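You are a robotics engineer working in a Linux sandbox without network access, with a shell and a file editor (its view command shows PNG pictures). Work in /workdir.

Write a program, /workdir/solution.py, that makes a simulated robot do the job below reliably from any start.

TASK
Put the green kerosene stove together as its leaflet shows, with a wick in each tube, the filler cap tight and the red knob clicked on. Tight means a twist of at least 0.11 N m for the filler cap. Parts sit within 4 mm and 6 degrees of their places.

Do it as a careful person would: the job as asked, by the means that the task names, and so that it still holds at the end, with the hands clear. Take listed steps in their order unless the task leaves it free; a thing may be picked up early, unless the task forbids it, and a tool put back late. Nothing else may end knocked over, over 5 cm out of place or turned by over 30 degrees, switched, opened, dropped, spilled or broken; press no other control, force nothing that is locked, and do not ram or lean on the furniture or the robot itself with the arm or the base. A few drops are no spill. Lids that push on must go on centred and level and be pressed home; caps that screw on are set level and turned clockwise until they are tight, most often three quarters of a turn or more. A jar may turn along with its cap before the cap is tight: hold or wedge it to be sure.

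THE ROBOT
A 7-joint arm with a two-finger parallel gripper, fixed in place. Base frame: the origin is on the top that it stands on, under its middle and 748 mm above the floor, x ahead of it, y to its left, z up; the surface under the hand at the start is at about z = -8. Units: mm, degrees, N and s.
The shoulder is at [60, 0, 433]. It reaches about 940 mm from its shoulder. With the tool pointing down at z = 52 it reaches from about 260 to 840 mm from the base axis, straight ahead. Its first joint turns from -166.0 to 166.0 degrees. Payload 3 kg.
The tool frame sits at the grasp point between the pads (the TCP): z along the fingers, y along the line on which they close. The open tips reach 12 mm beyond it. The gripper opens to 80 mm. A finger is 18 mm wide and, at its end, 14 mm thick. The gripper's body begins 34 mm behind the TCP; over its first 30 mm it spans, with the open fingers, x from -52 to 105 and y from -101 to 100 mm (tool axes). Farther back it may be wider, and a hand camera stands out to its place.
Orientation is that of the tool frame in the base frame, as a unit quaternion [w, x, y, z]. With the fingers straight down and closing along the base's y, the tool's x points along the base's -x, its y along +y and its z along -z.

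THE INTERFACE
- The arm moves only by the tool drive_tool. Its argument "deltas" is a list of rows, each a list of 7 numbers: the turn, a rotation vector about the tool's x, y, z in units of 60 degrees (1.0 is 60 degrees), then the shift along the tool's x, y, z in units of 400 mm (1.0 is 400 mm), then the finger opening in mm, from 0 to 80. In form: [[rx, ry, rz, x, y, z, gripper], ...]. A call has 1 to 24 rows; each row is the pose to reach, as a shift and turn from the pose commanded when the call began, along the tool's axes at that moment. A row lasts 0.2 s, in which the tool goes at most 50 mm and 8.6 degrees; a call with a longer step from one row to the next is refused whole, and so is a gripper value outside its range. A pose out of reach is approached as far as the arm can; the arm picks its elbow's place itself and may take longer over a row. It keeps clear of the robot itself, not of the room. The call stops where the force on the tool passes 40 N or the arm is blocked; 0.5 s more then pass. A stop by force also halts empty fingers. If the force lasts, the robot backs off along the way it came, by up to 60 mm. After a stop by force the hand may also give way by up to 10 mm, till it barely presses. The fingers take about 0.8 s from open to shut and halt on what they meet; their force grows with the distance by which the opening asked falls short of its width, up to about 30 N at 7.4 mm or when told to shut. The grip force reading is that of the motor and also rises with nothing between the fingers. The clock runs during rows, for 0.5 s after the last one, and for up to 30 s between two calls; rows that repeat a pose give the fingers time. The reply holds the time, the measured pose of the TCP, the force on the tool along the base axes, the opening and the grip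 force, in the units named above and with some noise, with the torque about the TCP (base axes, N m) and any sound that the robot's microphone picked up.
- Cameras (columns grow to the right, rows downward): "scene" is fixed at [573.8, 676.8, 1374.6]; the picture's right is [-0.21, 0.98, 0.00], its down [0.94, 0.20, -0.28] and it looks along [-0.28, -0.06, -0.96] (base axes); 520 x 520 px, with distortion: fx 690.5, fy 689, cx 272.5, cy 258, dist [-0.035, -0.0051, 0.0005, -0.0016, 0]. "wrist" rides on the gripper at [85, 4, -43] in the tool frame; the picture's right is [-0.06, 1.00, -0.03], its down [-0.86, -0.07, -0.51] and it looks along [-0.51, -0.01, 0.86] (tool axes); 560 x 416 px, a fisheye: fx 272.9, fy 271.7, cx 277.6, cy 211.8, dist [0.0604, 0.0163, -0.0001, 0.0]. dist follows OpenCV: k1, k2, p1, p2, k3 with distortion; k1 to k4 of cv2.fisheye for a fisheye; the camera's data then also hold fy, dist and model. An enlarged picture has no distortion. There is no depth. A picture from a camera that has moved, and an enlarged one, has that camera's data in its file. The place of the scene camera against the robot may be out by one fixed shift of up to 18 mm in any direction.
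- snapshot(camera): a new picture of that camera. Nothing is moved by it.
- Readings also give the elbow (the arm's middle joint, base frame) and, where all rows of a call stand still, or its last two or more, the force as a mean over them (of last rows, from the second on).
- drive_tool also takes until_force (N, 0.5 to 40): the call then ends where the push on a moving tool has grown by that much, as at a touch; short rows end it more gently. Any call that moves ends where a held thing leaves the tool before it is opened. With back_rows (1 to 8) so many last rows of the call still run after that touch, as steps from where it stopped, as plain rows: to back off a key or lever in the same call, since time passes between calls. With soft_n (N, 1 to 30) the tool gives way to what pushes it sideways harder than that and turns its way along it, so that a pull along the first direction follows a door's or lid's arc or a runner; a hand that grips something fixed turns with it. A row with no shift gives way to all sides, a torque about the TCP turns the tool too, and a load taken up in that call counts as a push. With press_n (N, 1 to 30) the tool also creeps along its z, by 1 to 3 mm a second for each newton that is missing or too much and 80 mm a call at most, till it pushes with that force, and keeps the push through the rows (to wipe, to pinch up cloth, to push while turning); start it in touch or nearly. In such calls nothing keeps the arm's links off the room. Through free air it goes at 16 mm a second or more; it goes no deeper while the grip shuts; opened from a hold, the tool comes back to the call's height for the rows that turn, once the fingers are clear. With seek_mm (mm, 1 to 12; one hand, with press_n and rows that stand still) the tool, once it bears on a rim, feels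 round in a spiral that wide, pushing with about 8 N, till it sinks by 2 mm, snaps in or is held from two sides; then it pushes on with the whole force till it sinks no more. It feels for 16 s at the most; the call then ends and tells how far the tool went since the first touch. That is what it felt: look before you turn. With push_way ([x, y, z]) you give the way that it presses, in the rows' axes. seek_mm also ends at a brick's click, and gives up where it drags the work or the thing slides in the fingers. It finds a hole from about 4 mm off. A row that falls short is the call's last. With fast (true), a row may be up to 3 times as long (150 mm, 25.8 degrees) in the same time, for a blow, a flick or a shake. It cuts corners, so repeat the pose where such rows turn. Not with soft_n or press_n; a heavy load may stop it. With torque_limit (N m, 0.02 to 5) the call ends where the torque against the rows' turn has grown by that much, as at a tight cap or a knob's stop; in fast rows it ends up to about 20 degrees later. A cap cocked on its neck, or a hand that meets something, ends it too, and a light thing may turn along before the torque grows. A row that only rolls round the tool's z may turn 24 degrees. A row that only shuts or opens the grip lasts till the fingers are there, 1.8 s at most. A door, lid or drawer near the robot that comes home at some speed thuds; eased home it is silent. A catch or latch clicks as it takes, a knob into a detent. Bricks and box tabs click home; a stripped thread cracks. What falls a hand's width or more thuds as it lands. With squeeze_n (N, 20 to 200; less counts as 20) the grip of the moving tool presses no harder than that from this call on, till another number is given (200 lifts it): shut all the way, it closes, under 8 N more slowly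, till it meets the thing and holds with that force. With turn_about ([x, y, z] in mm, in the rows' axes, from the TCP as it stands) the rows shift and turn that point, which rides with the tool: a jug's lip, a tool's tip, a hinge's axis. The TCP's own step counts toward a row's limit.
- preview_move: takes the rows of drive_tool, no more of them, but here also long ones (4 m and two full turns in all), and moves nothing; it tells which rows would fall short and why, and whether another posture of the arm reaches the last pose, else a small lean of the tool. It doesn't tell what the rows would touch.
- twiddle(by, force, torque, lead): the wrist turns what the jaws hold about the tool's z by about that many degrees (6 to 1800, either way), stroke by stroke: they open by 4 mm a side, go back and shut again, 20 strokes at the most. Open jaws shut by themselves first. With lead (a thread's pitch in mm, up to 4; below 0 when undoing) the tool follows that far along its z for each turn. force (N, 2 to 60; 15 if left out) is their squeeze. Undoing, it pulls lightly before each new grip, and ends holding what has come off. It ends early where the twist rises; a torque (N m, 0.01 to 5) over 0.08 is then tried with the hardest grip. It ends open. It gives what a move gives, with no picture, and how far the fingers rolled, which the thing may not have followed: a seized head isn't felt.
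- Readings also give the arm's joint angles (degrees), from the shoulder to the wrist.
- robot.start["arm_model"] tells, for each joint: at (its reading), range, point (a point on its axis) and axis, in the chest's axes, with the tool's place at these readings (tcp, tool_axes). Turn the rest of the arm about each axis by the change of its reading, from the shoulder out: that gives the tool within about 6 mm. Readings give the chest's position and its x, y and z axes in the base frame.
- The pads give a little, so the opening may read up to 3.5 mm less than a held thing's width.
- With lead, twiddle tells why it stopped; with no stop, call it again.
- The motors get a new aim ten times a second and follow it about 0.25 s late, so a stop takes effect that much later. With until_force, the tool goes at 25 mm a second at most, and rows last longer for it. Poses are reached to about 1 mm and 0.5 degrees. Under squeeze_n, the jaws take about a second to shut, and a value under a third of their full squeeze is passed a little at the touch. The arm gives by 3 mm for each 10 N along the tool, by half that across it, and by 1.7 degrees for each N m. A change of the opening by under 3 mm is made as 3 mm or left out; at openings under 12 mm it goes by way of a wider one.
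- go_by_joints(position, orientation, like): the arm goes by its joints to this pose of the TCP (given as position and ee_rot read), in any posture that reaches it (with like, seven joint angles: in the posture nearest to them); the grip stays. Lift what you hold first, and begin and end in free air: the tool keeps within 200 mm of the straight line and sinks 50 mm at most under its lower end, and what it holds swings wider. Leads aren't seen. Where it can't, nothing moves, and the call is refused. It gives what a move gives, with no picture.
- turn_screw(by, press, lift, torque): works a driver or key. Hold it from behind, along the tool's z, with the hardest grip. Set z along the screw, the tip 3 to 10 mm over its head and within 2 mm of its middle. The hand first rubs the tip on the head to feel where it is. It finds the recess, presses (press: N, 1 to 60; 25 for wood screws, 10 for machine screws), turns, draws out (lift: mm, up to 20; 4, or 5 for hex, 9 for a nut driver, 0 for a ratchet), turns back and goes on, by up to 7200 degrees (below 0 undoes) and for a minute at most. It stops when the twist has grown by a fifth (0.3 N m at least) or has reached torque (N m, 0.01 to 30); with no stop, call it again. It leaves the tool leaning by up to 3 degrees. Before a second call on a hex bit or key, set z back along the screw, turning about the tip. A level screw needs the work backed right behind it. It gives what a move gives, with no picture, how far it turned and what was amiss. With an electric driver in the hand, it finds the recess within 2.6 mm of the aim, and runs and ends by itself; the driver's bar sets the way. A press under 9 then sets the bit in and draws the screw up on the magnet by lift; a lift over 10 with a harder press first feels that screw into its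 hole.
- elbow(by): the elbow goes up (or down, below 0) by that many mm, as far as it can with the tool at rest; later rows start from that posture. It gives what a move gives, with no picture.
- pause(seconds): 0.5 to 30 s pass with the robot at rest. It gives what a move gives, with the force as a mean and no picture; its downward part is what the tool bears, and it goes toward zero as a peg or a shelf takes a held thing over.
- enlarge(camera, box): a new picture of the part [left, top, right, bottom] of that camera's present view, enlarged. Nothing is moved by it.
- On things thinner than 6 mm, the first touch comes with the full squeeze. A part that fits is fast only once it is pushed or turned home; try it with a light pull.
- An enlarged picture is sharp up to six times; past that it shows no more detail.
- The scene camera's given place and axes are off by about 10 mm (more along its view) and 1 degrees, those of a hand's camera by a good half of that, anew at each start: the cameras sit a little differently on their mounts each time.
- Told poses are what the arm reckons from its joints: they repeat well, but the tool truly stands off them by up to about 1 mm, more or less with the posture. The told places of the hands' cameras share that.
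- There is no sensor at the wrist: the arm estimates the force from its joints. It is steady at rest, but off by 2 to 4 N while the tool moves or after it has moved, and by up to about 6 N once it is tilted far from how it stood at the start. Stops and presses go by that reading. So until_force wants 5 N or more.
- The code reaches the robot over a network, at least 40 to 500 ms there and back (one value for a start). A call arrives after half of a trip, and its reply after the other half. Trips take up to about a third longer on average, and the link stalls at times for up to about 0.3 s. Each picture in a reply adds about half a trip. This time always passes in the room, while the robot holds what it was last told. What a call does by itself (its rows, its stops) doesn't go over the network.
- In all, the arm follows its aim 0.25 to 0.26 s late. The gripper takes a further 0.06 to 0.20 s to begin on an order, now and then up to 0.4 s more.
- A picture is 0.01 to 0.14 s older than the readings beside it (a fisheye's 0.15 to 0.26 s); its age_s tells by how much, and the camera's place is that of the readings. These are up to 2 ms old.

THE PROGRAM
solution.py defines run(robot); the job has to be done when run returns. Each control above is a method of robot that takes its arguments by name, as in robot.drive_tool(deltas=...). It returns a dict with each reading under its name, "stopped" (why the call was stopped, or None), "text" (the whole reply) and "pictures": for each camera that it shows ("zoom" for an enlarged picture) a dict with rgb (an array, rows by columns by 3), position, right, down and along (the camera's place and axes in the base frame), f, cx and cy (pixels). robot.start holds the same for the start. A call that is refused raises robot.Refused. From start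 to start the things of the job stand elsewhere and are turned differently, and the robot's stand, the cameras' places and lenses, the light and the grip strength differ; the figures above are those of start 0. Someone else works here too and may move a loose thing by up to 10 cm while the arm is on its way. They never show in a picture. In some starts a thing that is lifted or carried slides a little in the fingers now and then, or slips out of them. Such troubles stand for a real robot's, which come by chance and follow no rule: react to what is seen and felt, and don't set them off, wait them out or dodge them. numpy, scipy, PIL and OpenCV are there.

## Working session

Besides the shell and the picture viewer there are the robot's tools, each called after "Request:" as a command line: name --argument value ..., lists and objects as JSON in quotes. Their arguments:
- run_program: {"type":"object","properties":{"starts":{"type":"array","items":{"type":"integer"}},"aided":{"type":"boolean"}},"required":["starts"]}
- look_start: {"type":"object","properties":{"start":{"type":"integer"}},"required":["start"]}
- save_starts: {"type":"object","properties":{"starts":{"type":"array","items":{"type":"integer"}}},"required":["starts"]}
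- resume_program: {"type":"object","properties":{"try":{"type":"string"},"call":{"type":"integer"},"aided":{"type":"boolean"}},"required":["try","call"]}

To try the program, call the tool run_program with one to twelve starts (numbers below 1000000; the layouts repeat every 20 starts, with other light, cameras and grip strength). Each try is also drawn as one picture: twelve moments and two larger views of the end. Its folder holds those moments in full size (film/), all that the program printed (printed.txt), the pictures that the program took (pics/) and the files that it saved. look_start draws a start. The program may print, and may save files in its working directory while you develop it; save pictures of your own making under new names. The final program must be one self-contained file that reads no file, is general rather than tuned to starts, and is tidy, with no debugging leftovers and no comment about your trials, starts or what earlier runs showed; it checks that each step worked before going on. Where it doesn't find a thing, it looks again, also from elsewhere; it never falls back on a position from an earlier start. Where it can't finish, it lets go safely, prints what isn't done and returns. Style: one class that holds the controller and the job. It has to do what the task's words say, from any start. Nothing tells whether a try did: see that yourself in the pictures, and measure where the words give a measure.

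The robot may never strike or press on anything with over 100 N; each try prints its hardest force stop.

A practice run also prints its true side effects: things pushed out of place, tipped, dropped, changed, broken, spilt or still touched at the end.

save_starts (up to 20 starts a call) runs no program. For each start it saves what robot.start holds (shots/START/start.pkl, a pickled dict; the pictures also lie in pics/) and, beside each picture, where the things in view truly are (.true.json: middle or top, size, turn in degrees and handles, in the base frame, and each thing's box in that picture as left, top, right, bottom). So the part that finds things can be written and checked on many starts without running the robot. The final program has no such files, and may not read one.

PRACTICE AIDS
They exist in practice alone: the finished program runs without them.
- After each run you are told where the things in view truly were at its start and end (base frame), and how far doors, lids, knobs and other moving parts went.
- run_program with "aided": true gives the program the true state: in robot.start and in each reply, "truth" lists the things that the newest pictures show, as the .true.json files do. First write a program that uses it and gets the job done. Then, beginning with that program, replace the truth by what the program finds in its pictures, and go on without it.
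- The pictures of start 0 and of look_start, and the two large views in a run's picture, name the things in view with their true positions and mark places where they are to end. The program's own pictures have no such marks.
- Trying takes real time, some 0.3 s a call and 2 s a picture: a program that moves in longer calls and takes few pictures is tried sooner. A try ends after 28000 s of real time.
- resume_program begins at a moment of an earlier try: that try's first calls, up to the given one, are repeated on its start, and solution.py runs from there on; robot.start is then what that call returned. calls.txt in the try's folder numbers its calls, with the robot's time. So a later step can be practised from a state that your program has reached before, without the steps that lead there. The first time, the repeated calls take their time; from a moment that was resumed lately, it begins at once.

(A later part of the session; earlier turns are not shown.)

View /workdir/v/a.png

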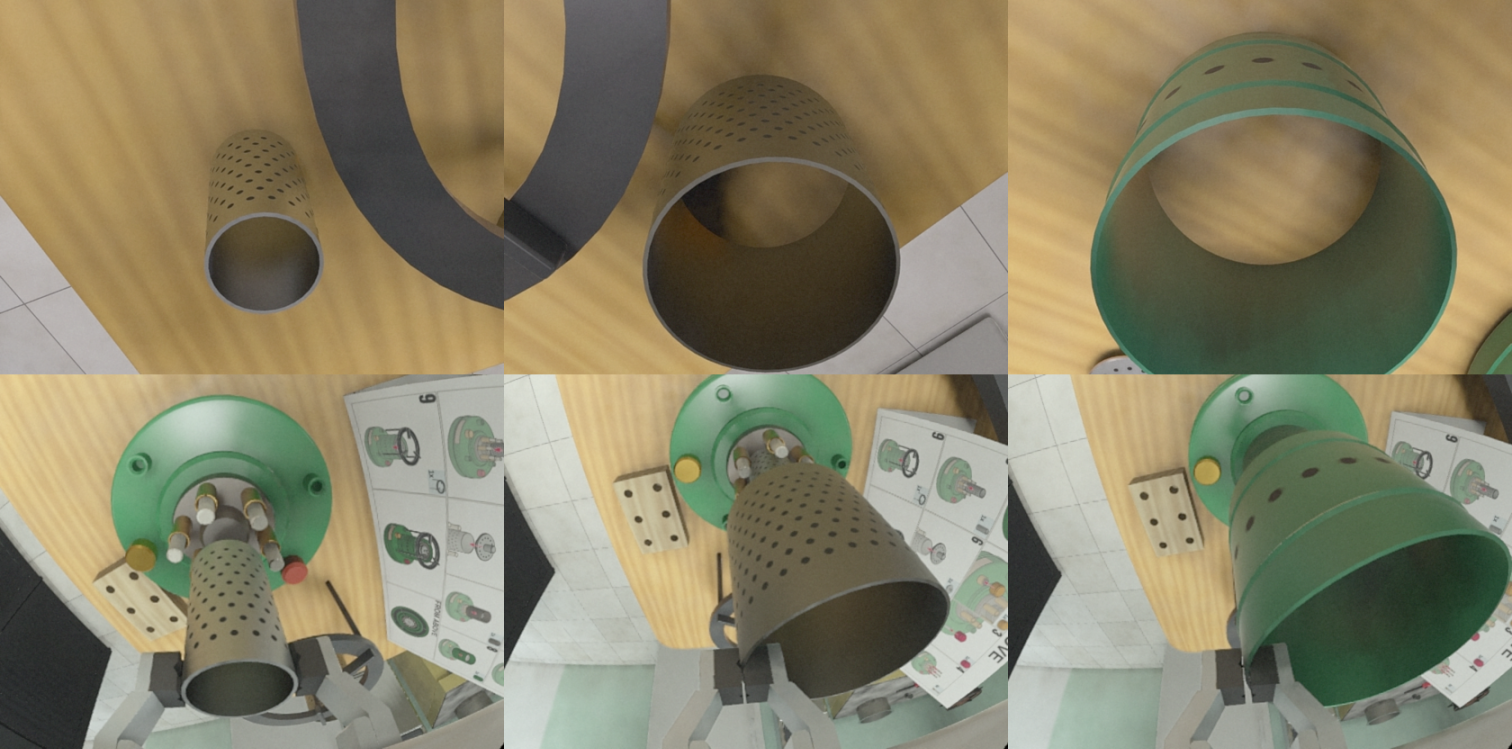

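```bash
cd /workdir && cat src/1_head.py
```

```text
"""Puts the kerosene stove together in the leaflet's order.

Lengths are in mm and angles in degrees; a pose is a 4 x 4 matrix in the base frame.
"""
import re
from itertools import product
from types import SimpleNamespace

import cv2
import numpy as np
from numpy.linalg import inv, norm
from scipy.optimize import least_squares
from scipy.spatial.transform import Rotation


def polar(radius, angle):
    return radius * np.array([np.cos(np.radians(angle)), np.sin(np.radians(angle))])


def drum(radius, low, high, edges, at=(0.0, 0.0), bore=0.0):
    """An upright cylinder. Edges names what shows: (t)op, (f)oot, (s)ides, the bore's (T)op and (F)oot."""
    return SimpleNamespace(radius=radius, low=low, high=high, edges=edges, at=np.array(at), bore=bore)


def grasp(tips, width, aside=0.0, floor=0.0):
    """How high the finger tips hold a part, across what width, how far off its axis,
    and how low they may go on the stove."""
    return SimpleNamespace(tips=tips, width=width, aside=aside, floor=floor)


# The stove at its nominal size; each part's origin is the middle of its foot.
TUBES = [polar(34.43, 60 * k) for k in range(6)]
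SOCKETS = [polar(88, 90 + 120 * k) for k in range(3)]
NECK = polar(86, -90)
SPINDLE = polar(86.7, 30)
HOLDER_FLOOR = 5.8
SHAPES = {
    "tank": [drum(107.1, 0, 56.3, "t"), drum(61.0, 60, 67.6, "t"), drum(56.9, 60, 71.5, "t"),
             drum(45.2, 72, 79.2, "t"), drum(43.0, 72, 83.5, "t"),
             drum(20.5, 84, 98.5, "t"), drum(16.9, 84, 103.4, "t"),
             drum(10.6, 60, 72.4, "t", NECK), drum(8.24, 73, 73.65, "t", NECK),
             drum(2.93, 60, 77.7, "t", SPINDLE)]
            + [d for at in TUBES for d in (drum(7.77, 84, 115.6, "t", at, 7), drum(5.98, 114, 114.6, "t", at))]
            + [d for at in SOCKETS for d in (drum(8.9, 60, 75.6, "t", at, 7), drum(5.03, 73, 73.5, "t", at))],
    "cap": [drum(14.9, 0, 14.0, "tfs"), drum(12.9, 14, 16.0, "t")],
    "knob": [drum(13.2, 0, 14.0, "f"), drum(13.45, 14, 14.7, "t"), drum(10.45, 14.7, 17.8, "t")],
    "wick": [drum(5.45, 1.0, 16.1, "tfs"), drum(5.25, 16.1, 53.2, "ts")],
    "held wick": [drum(5.45, 1.6, 16.1, "tfs"), drum(5.3, 16.1, 53, "s"), drum(4.6, 53, 54, "t")],
    "stored wick": [drum(6.4, 0, 20.2, "t"), drum(5.3, 20.2, 53.2, "ts")],
    "inner": [drum(22.6, 0, 84.8, "tfsTF", bore=20.9)],
    "spreader": [drum(20.0, 0, 8.0, ""), drum(28.8, 8, 10.0, "t"), drum(27.95, 10, 11.8, "t"),
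                 drum(7.5, 12, 26.9, "ts"), drum(6.5, 26.9, 27.85, "t")],
    "outer": [drum(47.2, 0, 100.0, "tfsTF", bore=45.45)],
    "shield": [drum(63.9, 0, 114.6, "tfsTF", bore=62.0)],
    "stand": [drum(96.55, 121, 130, "tfTF", bore=75.6)] + [drum(4.0, 2, 121, "fs", at) for at in SOCKETS],
}
BARS = [(np.r_[polar(44, a) + polar(side, a + 90), 143], np.r_[polar(94, a) + polar(side, a + 90), 143])
        for a in (90, 210, 330) for side in (-3, 3)]
RIMS = {"tank": [(107.1, 56.3), (61, 67.6)], "cap": [(14.2, 14.5)], "knob": [(13.3, 14.5)],
        "stored wick": [(5.3, 53.0)], "inner": [(22.8, 84.8)], "spreader": [(28.7, 10)],
        "outer": [(47.4, 100)], "shield": [(64.1, 114.6)], "stand": [(96.55, 128), (75.6, 126)]}
GRASPS = {"cap": grasp(6.5, 29.4, floor=73), "knob": grasp(7, 26.4, floor=72.5), "wick": grasp(38, 10.6, floor=117),
          "inner": grasp(67, 45.2, floor=139), "spreader": grasp(14, 15), "outer": grasp(91, 1.8, 46.3, floor=172.7),
          "shield": grasp(105, 1.9, 63, floor=173), "stand": grasp(118, 21, 86.1, floor=176)}

# The leaflet's steps: each part and its seat in the tank's frame.
STEPS = ([("cap", (*NECK, 63.5)), ("knob", (*SPINDLE, 66))] + [("wick", (*at, 83.5)) for at in TUBES]
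         + [("inner", (0, 0, 83.5)), ("spreader", (0, 0, 159.3)), ("outer", (0, 0, 71.5)),
            ("shield", (0, 0, 60)), ("stand", (0, 0, 60))])
# How far over its seat a part is still clear of everything, and from how far over it the seat guides it.
ENTRIES = {"cap": (17, 6), "knob": (17, 6), "wick": (37, 22), "inner": (59, 18), "spreader": (15, 4),
           "outer": (20, 11), "shield": (20, 10), "stand": (22, 12)}
TIGHT = 0.11
NAMES = {"cap": "filler cap", "knob": "red knob", "wick": "wick", "inner": "inner sleeve", "spreader": "spreader",
         "outer": "outer sleeve", "shield": "heat shield", "stand": "pot stand", "tank": "tank"}

SHOULDER = np.array([60.0, 0.0, 433.0])
ARM_REACH = (218, 706)


# ---------------------------------------------------------------- geometry

def wrap(angle):
    return (angle + 180) % 360 - 180


def unit(v):
    return v / np.maximum(norm(v, axis=-1, keepdims=True), 1e-9)


def bearing(v):
    return float(np.degrees(np.arctan2(v[1], v[0])))


def frame(place=(0, 0, 0), turn=(0, 0, 0)):
    """The pose at this place, turned by this rotation vector."""
    pose = np.eye(4)
    pose[:3, :3] = Rotation.from_rotvec(turn, degrees=True).as_matrix()
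    pose[:3, 3] = place
    return pose


def spin(angle):
    return frame(turn=(0, 0, angle))


def turn_of(pose):
    return Rotation.from_matrix(pose[:3, :3]).as_rotvec(degrees=True)


def tilt_of(pose):
    return float(np.degrees(np.arccos(np.clip(pose[2, 2], -1, 1))))


def carry(pose, points):
    return np.asarray(points, float) @ pose[:3, :3].T + pose[:3, 3]


def raised(pose, by):
    return frame((0, 0, by)) @ pose


def at_least(pose, height):
    return raised(pose, max(0, height - pose[2, 3]))


def apart(one, other):
    return float(norm(one[:3, 3] - other[:3, 3]))


def turned(offsets, angle):
    return np.array(offsets) @ spin(angle)[:2, :2].T


# ---------------------------------------------------------------- the arm and the hand

def downward(place, heading, pitch=0.0, roll=0.0):
    """The tool with its fingers down and leaning towards the heading by the pitch; its camera trails."""
    pose = frame(place)
    pose[:3, :3] = Rotation.from_euler("ZYX", [heading, -pitch, roll], degrees=True).as_matrix() * [-1, 1, -1]
    return pose


def heading_of(tool):
    return bearing([tool[1, 1] - tool[0, 0], -tool[0, 1] - tool[1, 0]])


def azimuth(place):
    return bearing(place[:2] - SHOULDER[:2])


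def wrist_turn(tool):
    """About how far the last joint stands from the middle of its range."""
    return wrap(heading_of(tool) - azimuth(tool[:3, 3]) - 45)


def wrist_of(tool):
    """Where the wrist's joints meet, in the tool's frame."""
    return np.r_[88 * unit(carry(inv(tool), SHOULDER)[:2]), -207]


def reachable(tool):
    """Whether the arm gets to this pose and can rise from it."""
    reach = carry(tool, wrist_of(tool)) - SHOULDER
    return ARM_REACH[0] < norm(reach[:2]) and norm(reach) < ARM_REACH[1] and abs(wrist_turn(tool)) < 150


def path(start, end, step):
    """Poses on an arc round the base, turning the way that the last joint's range allows."""
    places = np.array([(azimuth(p[:3, 3]), norm(p[:2, 3] - SHOULDER[:2]), p[2, 3]) for p in (start, end)])
    change = places[1] - places[0]
    length = norm(change * (np.radians(places[:, 1].max()), 1, 1))
    swing = wrist_turn(end) - wrist_turn(start) + change[0]
    first, last = [turn_of(inv(downward((0, 0, 0), heading_of(p))) @ p) for p in (start, end)]
    count = int(max(length / step, np.hypot(swing, norm(last - first)) / 7.2)) + 1
    poses = []
    for t in np.arange(1, count + 1) / count:
        around, radius, height = places[0] + t * change
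        poses.append(downward(np.r_[SHOULDER[:2] + polar(radius, around), height], heading_of(start) + t * swing)
                     @ frame(turn=(1 - t) * first + t * last))
    return poses


def finger_boxes(opening):
    """The fingers as boxes (middle, half size) in the tool's frame."""
    return [box for side in (-1, 1) for box in (((0, side * (opening / 2 + 7), 3), (9, 7, 9)),
                                                ((0, side * (opening / 2 + 12), -11), (10, 9, 5)),
                                                ((0, side * (opening / 2 + 18), -25), (10, 9, 9)))]


def body_boxes(tool):
    """The hand's body, its camera, the wrist and the forearm's end, likewise."""
    return [((0, 0, -52), (20, 101, 18)), ((0, 0, -90), (28, 101, 20)), ((-36, 0, -78), (16, 16, 32)),
            ((65, 0, -78), (48, 20, 32)), ((0, 0, -195), (50, 50, 85)), (wrist_of(tool) - (0, 0, 33), (55, 55, 90))]


def box_points(middle, half, spacing):
    axes = [np.linspace(-h, h, int(2 * h / spacing) + 2) for h in half]
    return middle + np.stack(np.meshgrid(*axes), axis=-1).reshape(-1, 3)


def crowding(tool, opening, points, table):
    """A cost for how near the hand comes to the points or the table; from about 10 on, it touches."""
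    local = carry(inv(tool), points)
    cost = 0.0
    for boxes, wanted in ((finger_boxes(opening), 8), (body_boxes(tool), 25)):
        for middle, half in boxes:
            room = min((np.abs(local - middle) - half).max(1).min(initial=99),
                       carry(tool, middle)[2] - np.abs(tool[2, :3]) @ half - table + 2)
            cost += 4 * max(0, 1 - room / wanted) + 3 * max(0, 2 - room)
    return cost


def skyline(tops, spread):
    """A function that tells the greatest height within the spread of some points."""
    def cells(points):
        return tuple(np.clip(np.round(points[:, :2].T / 5).astype(int) + 300, 0, 599))

    heights = np.full((600, 600), -99, np.float32)
    np.maximum.at(heights, cells(tops), tops[:, 2])
    heights = cv2.dilate(heights, cv2.getStructuringElement(cv2.MORPH_ELLIPSE, (2 * (spread // 5) + 1,) * 2))
    return lambda points: heights[cells(points)]


def columns(tops, floor):
    """Fills the space under these points, as the hand comes from above."""
    points = np.vstack([tops - [0, 0, depth] for depth in range(0, 300, 15)])
    return points[points[:, 2] > floor]
```

```bash
cd /workdir && cat src/2_vision.py
```

```text
# ---------------------------------------------------------------- pictures

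def camera_pose(picture):
    pose = frame(picture["position"])
    axes = np.array([picture["right"], picture["down"], picture["along"]]).T
    pose[:3, :3] = Rotation.from_matrix(axes).as_matrix()
    return pose


def make_view(picture, fix):
    """A picture with its camera's pose, put right by the mount's error."""
    told = camera_pose(picture)
    image = cv2.GaussianBlur(picture["rgb"].astype(np.float32), (0, 0), 0.8)
    return SimpleNamespace(lens=picture, image=image, told=told, pose=told @ fix, screens=[],
                           clear=np.ones(image.shape[:2], np.float32))


def project(view, points):
    lens = view.lens
    local = (np.asarray(points, float) - view.pose[:3, 3]) @ view.pose[:3, :3]
    if lens.get("model") == "fisheye":
        off = np.maximum(norm(local[..., :2], axis=-1, keepdims=True), 1e-9)
        angle = np.arctan2(off, local[..., 2:])
        flat = local[..., :2] / off * angle * np.polyval(np.r_[lens["dist"][::-1], 1], angle ** 2)
    else:
        flat = local[..., :2] / np.maximum(local[..., 2:], 1e-3)
    return flat * [lens["f"], lens.get("fy", lens["f"])] + [lens["cx"], lens["cy"]]


def blank_hand(view, tool, opening):
    """Marks the parts of the view that the hand covers or the fisheye leaves dark."""
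    body = [((0, y, -42), (24, 10, 10)) for y in range(-90, 91, 20)]
    for middle, half in finger_boxes(opening) + body:
        pixels = np.clip(project(view, carry(tool, box_points(middle, half, 12))), -9999, 9999)
        cv2.fillConvexPoly(view.clear, cv2.convexHull(np.int32(pixels.round())), 0)
    if view.lens.get("model") == "fisheye":
        middle = int(view.lens["cx"]), int(view.lens["cy"])
        view.clear *= cv2.circle(np.zeros_like(view.clear), middle, int(1.05 * view.lens["f"]), 1, -1)


def sample(image, pixels):
    """The image's values at an array of pixels; zero outside the image."""
    grid = np.clip(pixels, -9, 9999).reshape(-1, pixels.shape[-2], 2).astype(np.float32)
    return cv2.remap(image, grid, None, cv2.INTER_LINEAR).reshape(pixels.shape[:-1] + image.shape[2:])


def slopes(image):
    """The colour gradient's structure tensor (xx, xy, yy) at each pixel."""
    gx, gy = cv2.Sobel(image, -1, 1, 0) / 8, cv2.Sobel(image, -1, 0, 1) / 8
    return np.dstack([(gx * gx).sum(2), (gx * gy).sum(2), (gy * gy).sum(2)])


def edginess(tensor, nx, ny):
    """From 0 to 1: how clearly the colour changes along this normal and not across it."""
    xx, xy, yy = tensor[..., 0], tensor[..., 1], tensor[..., 2]
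    along = np.maximum(xx * (nx * nx) + xy * (2 * nx * ny) + yy * (ny * ny), 0)
    excess = np.maximum(np.sqrt(along) - 1.5 * np.sqrt(np.maximum(xx + yy - along, 0)), 0)
    return excess / (excess + 2)


def colour_at(view, pose, radius):
    """The median colour of a disc about the pose's origin."""
    disc = [np.r_[polar(radius * np.sqrt(k / 40), 137.5 * k), 0] for k in range(40)]
    return np.median(sample(view.image, project(view, carry(pose, disc))), axis=0) + 1


# ---------------------------------------------------------------- outlines

def model_of(shape, scale, fitted=()):
    """A shape at its size, with the upper edges of the parts fitted to it, given as (kind, seat)."""
    covers = [drum(d.radius, d.low + seat[2], d.high + seat[2], set(d.edges) & set("tT"), d.at + seat[:2], d.bore)
              for kind, seat in fitted for d in SHAPES[kind]]
    bare = [d for d in SHAPES[shape] if not any(norm(c.at - d.at) < 1 and not c.bore and c.radius > d.radius
                                                and c.low < d.high < c.high for c in covers)]
    return SimpleNamespace(shape=shape, drums=bare + covers, lines=BARS if shape == "stand" else [], scale=scale)


def circle(at, radius, height, count):
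    return np.c_[at + polar(radius, np.arange(count) * 360 / count).T, np.full(count, height)]


def hull_of(model, pose):
    """Points on the model's rims and bars."""
    points = [circle(d.at, radius, height, int(radius) + 6) for d in model.drums
              for radius in {d.radius, d.bore or d.radius} for height in (d.low, d.high)]
    return carry(pose, model.scale * np.vstack(points + [np.linspace(*line, 8) for line in model.lines]))


def hidden(view, points, model, pose):
    """Which points lie behind the model; a point inside one of its cylinders isn't hidden by that one."""
    points = carry(inv(pose), points) / model.scale
    ray = carry(inv(pose), view.pose[:3, 3]) / model.scale - points
    flat = np.maximum((ray[:, :2] ** 2).sum(1), 1e-9)
    rise = np.where(np.abs(ray[:, 2]) < 1e-6, 1e-6, ray[:, 2])
    out = np.zeros(len(points), bool)
    for d in model.drums:
        off = points[:, :2] - d.at
        middle = -(off * ray[:, :2]).sum(1) / flat
        outer, inner = [np.sqrt(np.maximum(middle ** 2 - ((off ** 2).sum(1) - radius ** 2) / flat, 0))
                        for radius in (d.radius - 0.05, d.bore * 1.002)]
        levels = np.sort([(d.low - points[:, 2]) / rise, (d.high - points[:, 2]) / rise], axis=0)
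        for near, far in [(-outer, -inner), (inner, outer)] if d.bore else [(-outer, outer)]:
            enter, leave = np.maximum(middle + near, levels[0]), np.minimum(middle + far, levels[1])
            out |= (leave > enter + 1e-6) & (enter > -1e-6)
    return out


def outline(model, pose, view):
    """The model's edges that the view can see, as points and tangents in the model's frame."""
    eye = carry(inv(pose), view.pose[:3, 3]) / model.scale
    points, tangents, lines = [], [], list(model.lines)
    for d in model.drums:
        count = int(np.clip(2.5 * d.radius, 24, 96))
        for edge, (radius, height) in zip("tfTF", product((d.radius, d.bore), (d.high, d.low))):
            if edge in d.edges:
                points.append(circle(d.at, radius, height, count))
                tangents.append(carry(spin(90), circle(0, 1, 0, count)))
        away = norm(eye[:2] - d.at)
        if "s" in d.edges and away > 1.3 * d.radius:
            for side in (-1, 1):
                at = d.at + polar(d.radius, bearing(eye[:2] - d.at) + side * np.degrees(np.arccos(d.radius / away)))
                lines.append((np.r_[at, d.low], np.r_[at, d.high]))
    for start, end in lines:
        count = int(np.clip(norm(np.cross(end - start, unit(eye - start))) / 1.5, 2, 24))
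        points.append(start + np.outer((np.arange(count) + 0.5) / count, end - start))
        tangents.append(np.tile(unit(end - start), (count, 1)))
    points, tangents = model.scale * np.vstack(points), np.vstack(tangents)
    placed = carry(pose, points)
    seen = sample(view.clear, project(view, placed)) > 0.99
    for screen in view.screens + [(model, pose)]:
        seen &= ~hidden(view, placed, *screen)
    return points[seen], tangents[seen]


def normals(view, points, tangents):
    pixels = project(view, points)
    along = unit(project(view, points + 0.05 * tangents) - pixels)
    return pixels, np.stack([along[..., 1], -along[..., 0]], axis=-1)


def match(view, model, pose, trials, blur=0.0):
    """How well the outline, as seen at this pose, lies on edges at each of the trial poses."""
    points, tangents = outline(model, pose, view)
    if len(points) < 12:
        return np.zeros(len(trials))
    tensor = slopes(cv2.GaussianBlur(view.image, (0, 0), blur) * np.sqrt(1 + blur) if blur else view.image)
    scores = []
    for batch in np.array_split(np.array(trials), len(trials) // 1000 + 1):
        turns = batch[:, :3, :3].transpose(0, 2, 1)
        pixels, normal = normals(view, points @ turns + batch[:, None, :3, 3], tangents @ turns)
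        scores.append(edginess(sample(tensor, pixels), normal[..., 0], normal[..., 1]).mean(1))
    return np.concatenate(scores)


def find_edges(view, model, pose, reach):
    """Pairs each point of the outline with the nearest clear edge within reach (pixels)."""
    points, tangents = outline(model, pose, view)
    if not len(points):
        return SimpleNamespace(points=points, pixels=np.zeros((0, 2)), normal=np.zeros((0, 2)), weight=np.zeros(0))
    pixels, normal = normals(view, carry(pose, points), tangents @ pose[:3, :3].T)
    steps = np.arange(-reach - 1, reach + 1.1, 0.5)
    across = pixels[:, None] + normal[:, None] * steps[:, None]
    along = (normal[:, ::-1] * [-1, 1])[:, None]
    profile = sum(sample(view.image, across + k * along) for k in (-1.5, 0, 1.5)) / 3
    slope = norm(profile[:, 2:] - profile[:, :-2], axis=2)
    before, here, after, steps = slope[:, :-2], slope[:, 1:-1], slope[:, 2:], steps[2:-2]
    merit = ((here >= before) & (here > after)) * here / (here + 6) * np.exp(-(steps / reach) ** 2)
    best = np.arange(len(points)), merit.argmax(1)
    bend = np.minimum(before[best] - 2 * here[best] + after[best], -1e-6)
    shift = steps[best[1]] + np.clip(0.25 * (before[best] - after[best]) / bend, -0.5, 0.5)
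    weight = (merit[best] > 0) * np.clip((here[best] - 1) / 4, 0, 1)
    return SimpleNamespace(points=points, pixels=pixels + normal * shift[:, None], normal=normal, weight=weight)


def misses(view, pose, edges):
    return ((project(view, carry(pose, edges.points)) - edges.pixels) * edges.normal).sum(1)


def soft_misses(view, pose, edges):
    miss = misses(view, pose, edges)
    return edges.weight * np.sign(miss) * np.sqrt(np.log1p((miss / 0.7) ** 2))


def support(view, model, pose, within=1.2):
    """The share of the visible outline that lies on an edge."""
    edges = find_edges(view, model, pose, 2.5 * within)
    if len(edges.points) < 12:
        return 0.0
    return float(np.mean((np.abs(misses(view, pose, edges)) < within) * np.minimum(3 * edges.weight, 1)))


def refine(views, model, pose, give, pivot=None, reaches=(4, 2.5, 2)):
    """Fits the pose to the edges; give is how far it may shift along and turn about the pivot's axes."""
    pivot = pose if pivot is None else pivot
    change = np.zeros(6)

    def moved(x):
        return pivot @ frame((x * give)[:3], (x * give)[3:]) @ inv(pivot) @ pose

    for reach in reaches:
        found = [(view, find_edges(view, model, moved(change), reach)) for view in views]
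        change = least_squares(lambda x: np.concatenate([soft_misses(v, moved(x), e) for v, e in found] + [x]),
                               change, max_nfev=15).x
    return moved(change)


def refit(view, model, pose, trials, give, pivot=None):
    """Like refine, with the support; the best of the trial poses is taken instead where it fits clearly better."""
    scores = match(view, model, pose, trials, 1.5) - [apart(trial, pose) / 1000 for trial in trials]
    near, far = [refine([view], model, start, give, pivot, (6, 4, 2.5, 2)) for start in (pose, trials[scores.argmax()])]
    near, far = (near, support(view, model, near)), (far, support(view, model, far))
    return far if far[1] > near[1] + 0.08 else near


# ---------------------------------------------------------------- searching

def ground_grid(low, high, step):
    return np.dstack(np.meshgrid(np.arange(low[0], high[0], step), np.arange(low[1], high[1], step)))


def shifted(image, by):
    return cv2.warpAffine(image, np.array([[1, 0, -by[0]], [0, 1, -by[1]]], float), image.shape[1::-1])


def rim_map(views, grid, rims):
    """For each place of the grid, how well the views show level circles (radius, height) about it."""
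    step = grid[0, 1, 0] - grid[0, 0, 0]
    total, count = np.zeros((2,) + grid.shape[:2], np.float32)
    for view in views:
        for radius, height in rims:
            level = np.dstack([grid, np.full(grid.shape[:2], height)])
            rows, cols = np.nonzero(sample(view.clear, project(view, level[::8, ::8])))
            if not len(rows):
                continue
            part = np.s_[max(8 * rows.min() - 8, 0):8 * rows.max() + 9, max(8 * cols.min() - 8, 0):8 * cols.max() + 9]
            pixels = project(view, level[part])
            coarse = step * view.lens["f"] / abs(view.pose[2, 3] - height)
            image = cv2.GaussianBlur(view.image, (0, 0), 0.5 * coarse) if coarse > 1.5 else view.image
            seen = cv2.erode(np.float32(sample(view.clear, pixels) > 0.99), np.ones((3, 3)))
            tensor = slopes(sample(image, pixels)) * seen[..., None]
            for angle in np.arange(16) * 180 / 16:
                nx, ny = polar(1, angle).tolist()
                edge = edginess(tensor, nx, ny)
                for side in (-1, 1):
                    total[part] += shifted(edge, polar(side * radius / step, angle))
                    count[part] += shifted(seen, polar(side * radius / step, angle))
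    return total / np.maximum(count, 32 * len(rims) * min(len(views), 1.5))


def peaks(score, grid, spacing, most):
    """The best places of a map, as (score, place), no two of them close together."""
    score, found = score.copy(), []
    for _ in range(most):
        best = np.unravel_index(score.argmax(), score.shape)
        found.append((float(score[best]), grid[best]))
        score[norm(grid - grid[best], axis=2) < spacing] = 0
    return found


def best_pattern(score, grid, patterns):
    """Which pattern of offsets gathers the most from the map, and where: (score, index, place)."""
    step, found = grid[0, 1, 0] - grid[0, 0, 0], []
    for index, offsets in enumerate(patterns):
        total = sum(shifted(score, offset / step) for offset in offsets) / len(offsets)
        found.append((float(total.max()), index, grid[np.unravel_index(total.argmax(), total.shape)]))
    return max(found, key=lambda f: f[0])


def has_colour(view, model, pose):
    """Whether what stands at this pose has the colour that tells the part from others of its size."""
    if model.shape not in ("cap", "knob", "spreader", "tank"):
        return True
    radius, height = model.scale * np.array(RIMS[model.shape][0])
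    red, green, blue = np.log(colour_at(view, pose @ frame((0, 0, height)), 0.85 * radius))
    if model.shape == "cap":
        return 2 * green - red - blue > 0.05
    if model.shape == "knob":
        return red - green > 0.3 and 2 * green - red - blue < -0.05
    return red - blue < 0.4 if model.shape == "spreader" else green - red > 0.05


def stand_up(view, model, foot):
    """The best upright pose of a model with its foot near this place, and how well the view bears it out."""
    pose = frame(foot)
    turns = {"tank": 360, "stand": 120}.get(model.shape, 0)
    if turns:
        pose = refine([view], model, pose, (2, 2, 0, 0, 0, 0), reaches=(5, 3))
        sectors = [[pose @ spin(start + a) for a in range(15)] for start in range(0, turns, 15)]
        pose = pose @ spin(np.argmax([match(view, model, trials[7], trials, 1) for trials in sectors]))
    pose = refine([view], model, pose, (2, 2, 0, 0, 0, 2 * bool(turns)))
    return pose, support(view, model, pose)


def rims_of(model, level):
    return [(radius * model.scale, level + height * model.scale) for radius, height in RIMS[model.shape]]


def spot(view, model, near, span, most=3):
    """The upright things of this shape that a view shows around a place, as (pose, support), best first."""
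    rims = rims_of(model, near[2])
    grid = ground_grid(near[:2] - span - rims[0][0], near[:2] + span + rims[0][0], 0.8)
    found = [stand_up(view, model, np.r_[place, near[2]])
             for _, place in peaks(rim_map([view], grid, rims), grid, 10, most)]
    return sorted([f for f in found if has_colour(view, model, f[0])], key=lambda f: -f[1])


def relief(views, grid, table):
    """Points over the table where the views agree on some texture."""
    step, level = grid[0, 1, 0] - grid[0, 0, 0], np.dstack([grid, np.full(grid.shape[:2], table)])
    layers = []
    for view in views:
        pixels = project(view, level)
        flat = np.log(sample(view.image, pixels) + 15)
        seen = cv2.erode(np.float32(sample(view.clear, pixels) > 0.99), np.ones((13, 13)))
        layers.append(np.dstack([(flat - cv2.GaussianBlur(flat, (0, 0), 3)) * seen[..., None], seen]))
    heights, scores = np.arange(0, 280, 5.0), []
    for height in heights:
        total = squares = 0
        for view, layer in zip(views, layers):
            shrink = 1 - height / (view.pose[2, 3] - table)
            warp = np.c_[shrink * np.eye(2), (1 - shrink) * (view.pose[:2, 3] - grid[0, 0]) / step]
            layer = cv2.warpAffine(layer, warp, grid.shape[1::-1])
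            total, squares = total + layer, squares + layer ** 2
        power, count = squares[..., :3].sum(2), np.maximum(total[..., 3], 3)
        shared = ((total[..., :3] ** 2).sum(2) - power) / (count - 1)
        scores.append(cv2.blur(shared, (5, 5)) / (cv2.blur(power, (5, 5)) + 0.003 * count))
    scores = np.array(scores)
    top = ((scores > np.maximum(0.5, 0.93 * scores.max(0))) * heights[:, None, None]).max(0)
    return np.dstack([grid, table + top])[::2, ::2][top[::2, ::2] > 12]


# ---------------------------------------------------------------- the camera's mount

def spot_bare_tank(view, near):
    """The tank's pose and size as one view suggests them, and how well that fits."""
    grid = ground_grid(near - 100, near + 100, 0.7)
    tubes = cv2.GaussianBlur(rim_map([view], grid, [(7.6, 108), (5.9, 107)]), (0, 0), 0.8)
    trials = [(size, angle) for size in np.arange(0.84, 1.16, 0.02) for angle in np.arange(0, 60, 1.5)]
    _, index, place = best_pattern(tubes, grid, [size * turned(TUBES, angle) for size, angle in trials])
    size, angle = trials[index]
    model = model_of("tank", size)
    poses = [refine([view], model, frame(np.r_[place, 108 - 115.6 * size], (0, 0, angle + 60 * k)),
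                    (3, 3, 5, 1, 1, 2)) for k in range(6)]
    pose = max(poses, key=lambda p: support(view, model, p))
    return pose, size, support(view, model, pose)


def solve_mount(views, sightings):
    """The camera mount's error and the tank's pose and size that agree with all views."""
    edges = [find_edges(v, model_of("tank", size), pose, 2) for v, (pose, size, _) in zip(views, sightings)]
    for found, (_, size, _) in zip(edges, sightings):
        found.points = found.points / size

    def unpack(x):
        return frame(x[:3], x[3:6]), frame(x[6:9], (0, 0, x[9])), x[10] / 100

    def residuals(x):
        fix, pose, scale = unpack(x)
        out = [x[:6] / [6, 6, 6, 1, 1, 1], x[11:] / 0.08]
        for view, found, stray in zip(views, edges, x[11:].reshape(-1, 3)):
            view.pose = frame(stray) @ view.told @ fix
            out.append(found.weight * misses(view, pose @ np.diag([scale, scale, scale, 1]), found))
        return np.concatenate(out)

    pose, size, _ = sightings[0]
    start = np.r_[np.zeros(6), pose[:3, 3], bearing(pose[:, 0]), 100 * size, np.zeros(3 * len(views))]
    result = least_squares(residuals, least_squares(residuals, start).x, loss="soft_l1", f_scale=0.5)
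    return unpack(result.x) + (float(np.abs(result.x[11:]).max()),)
```

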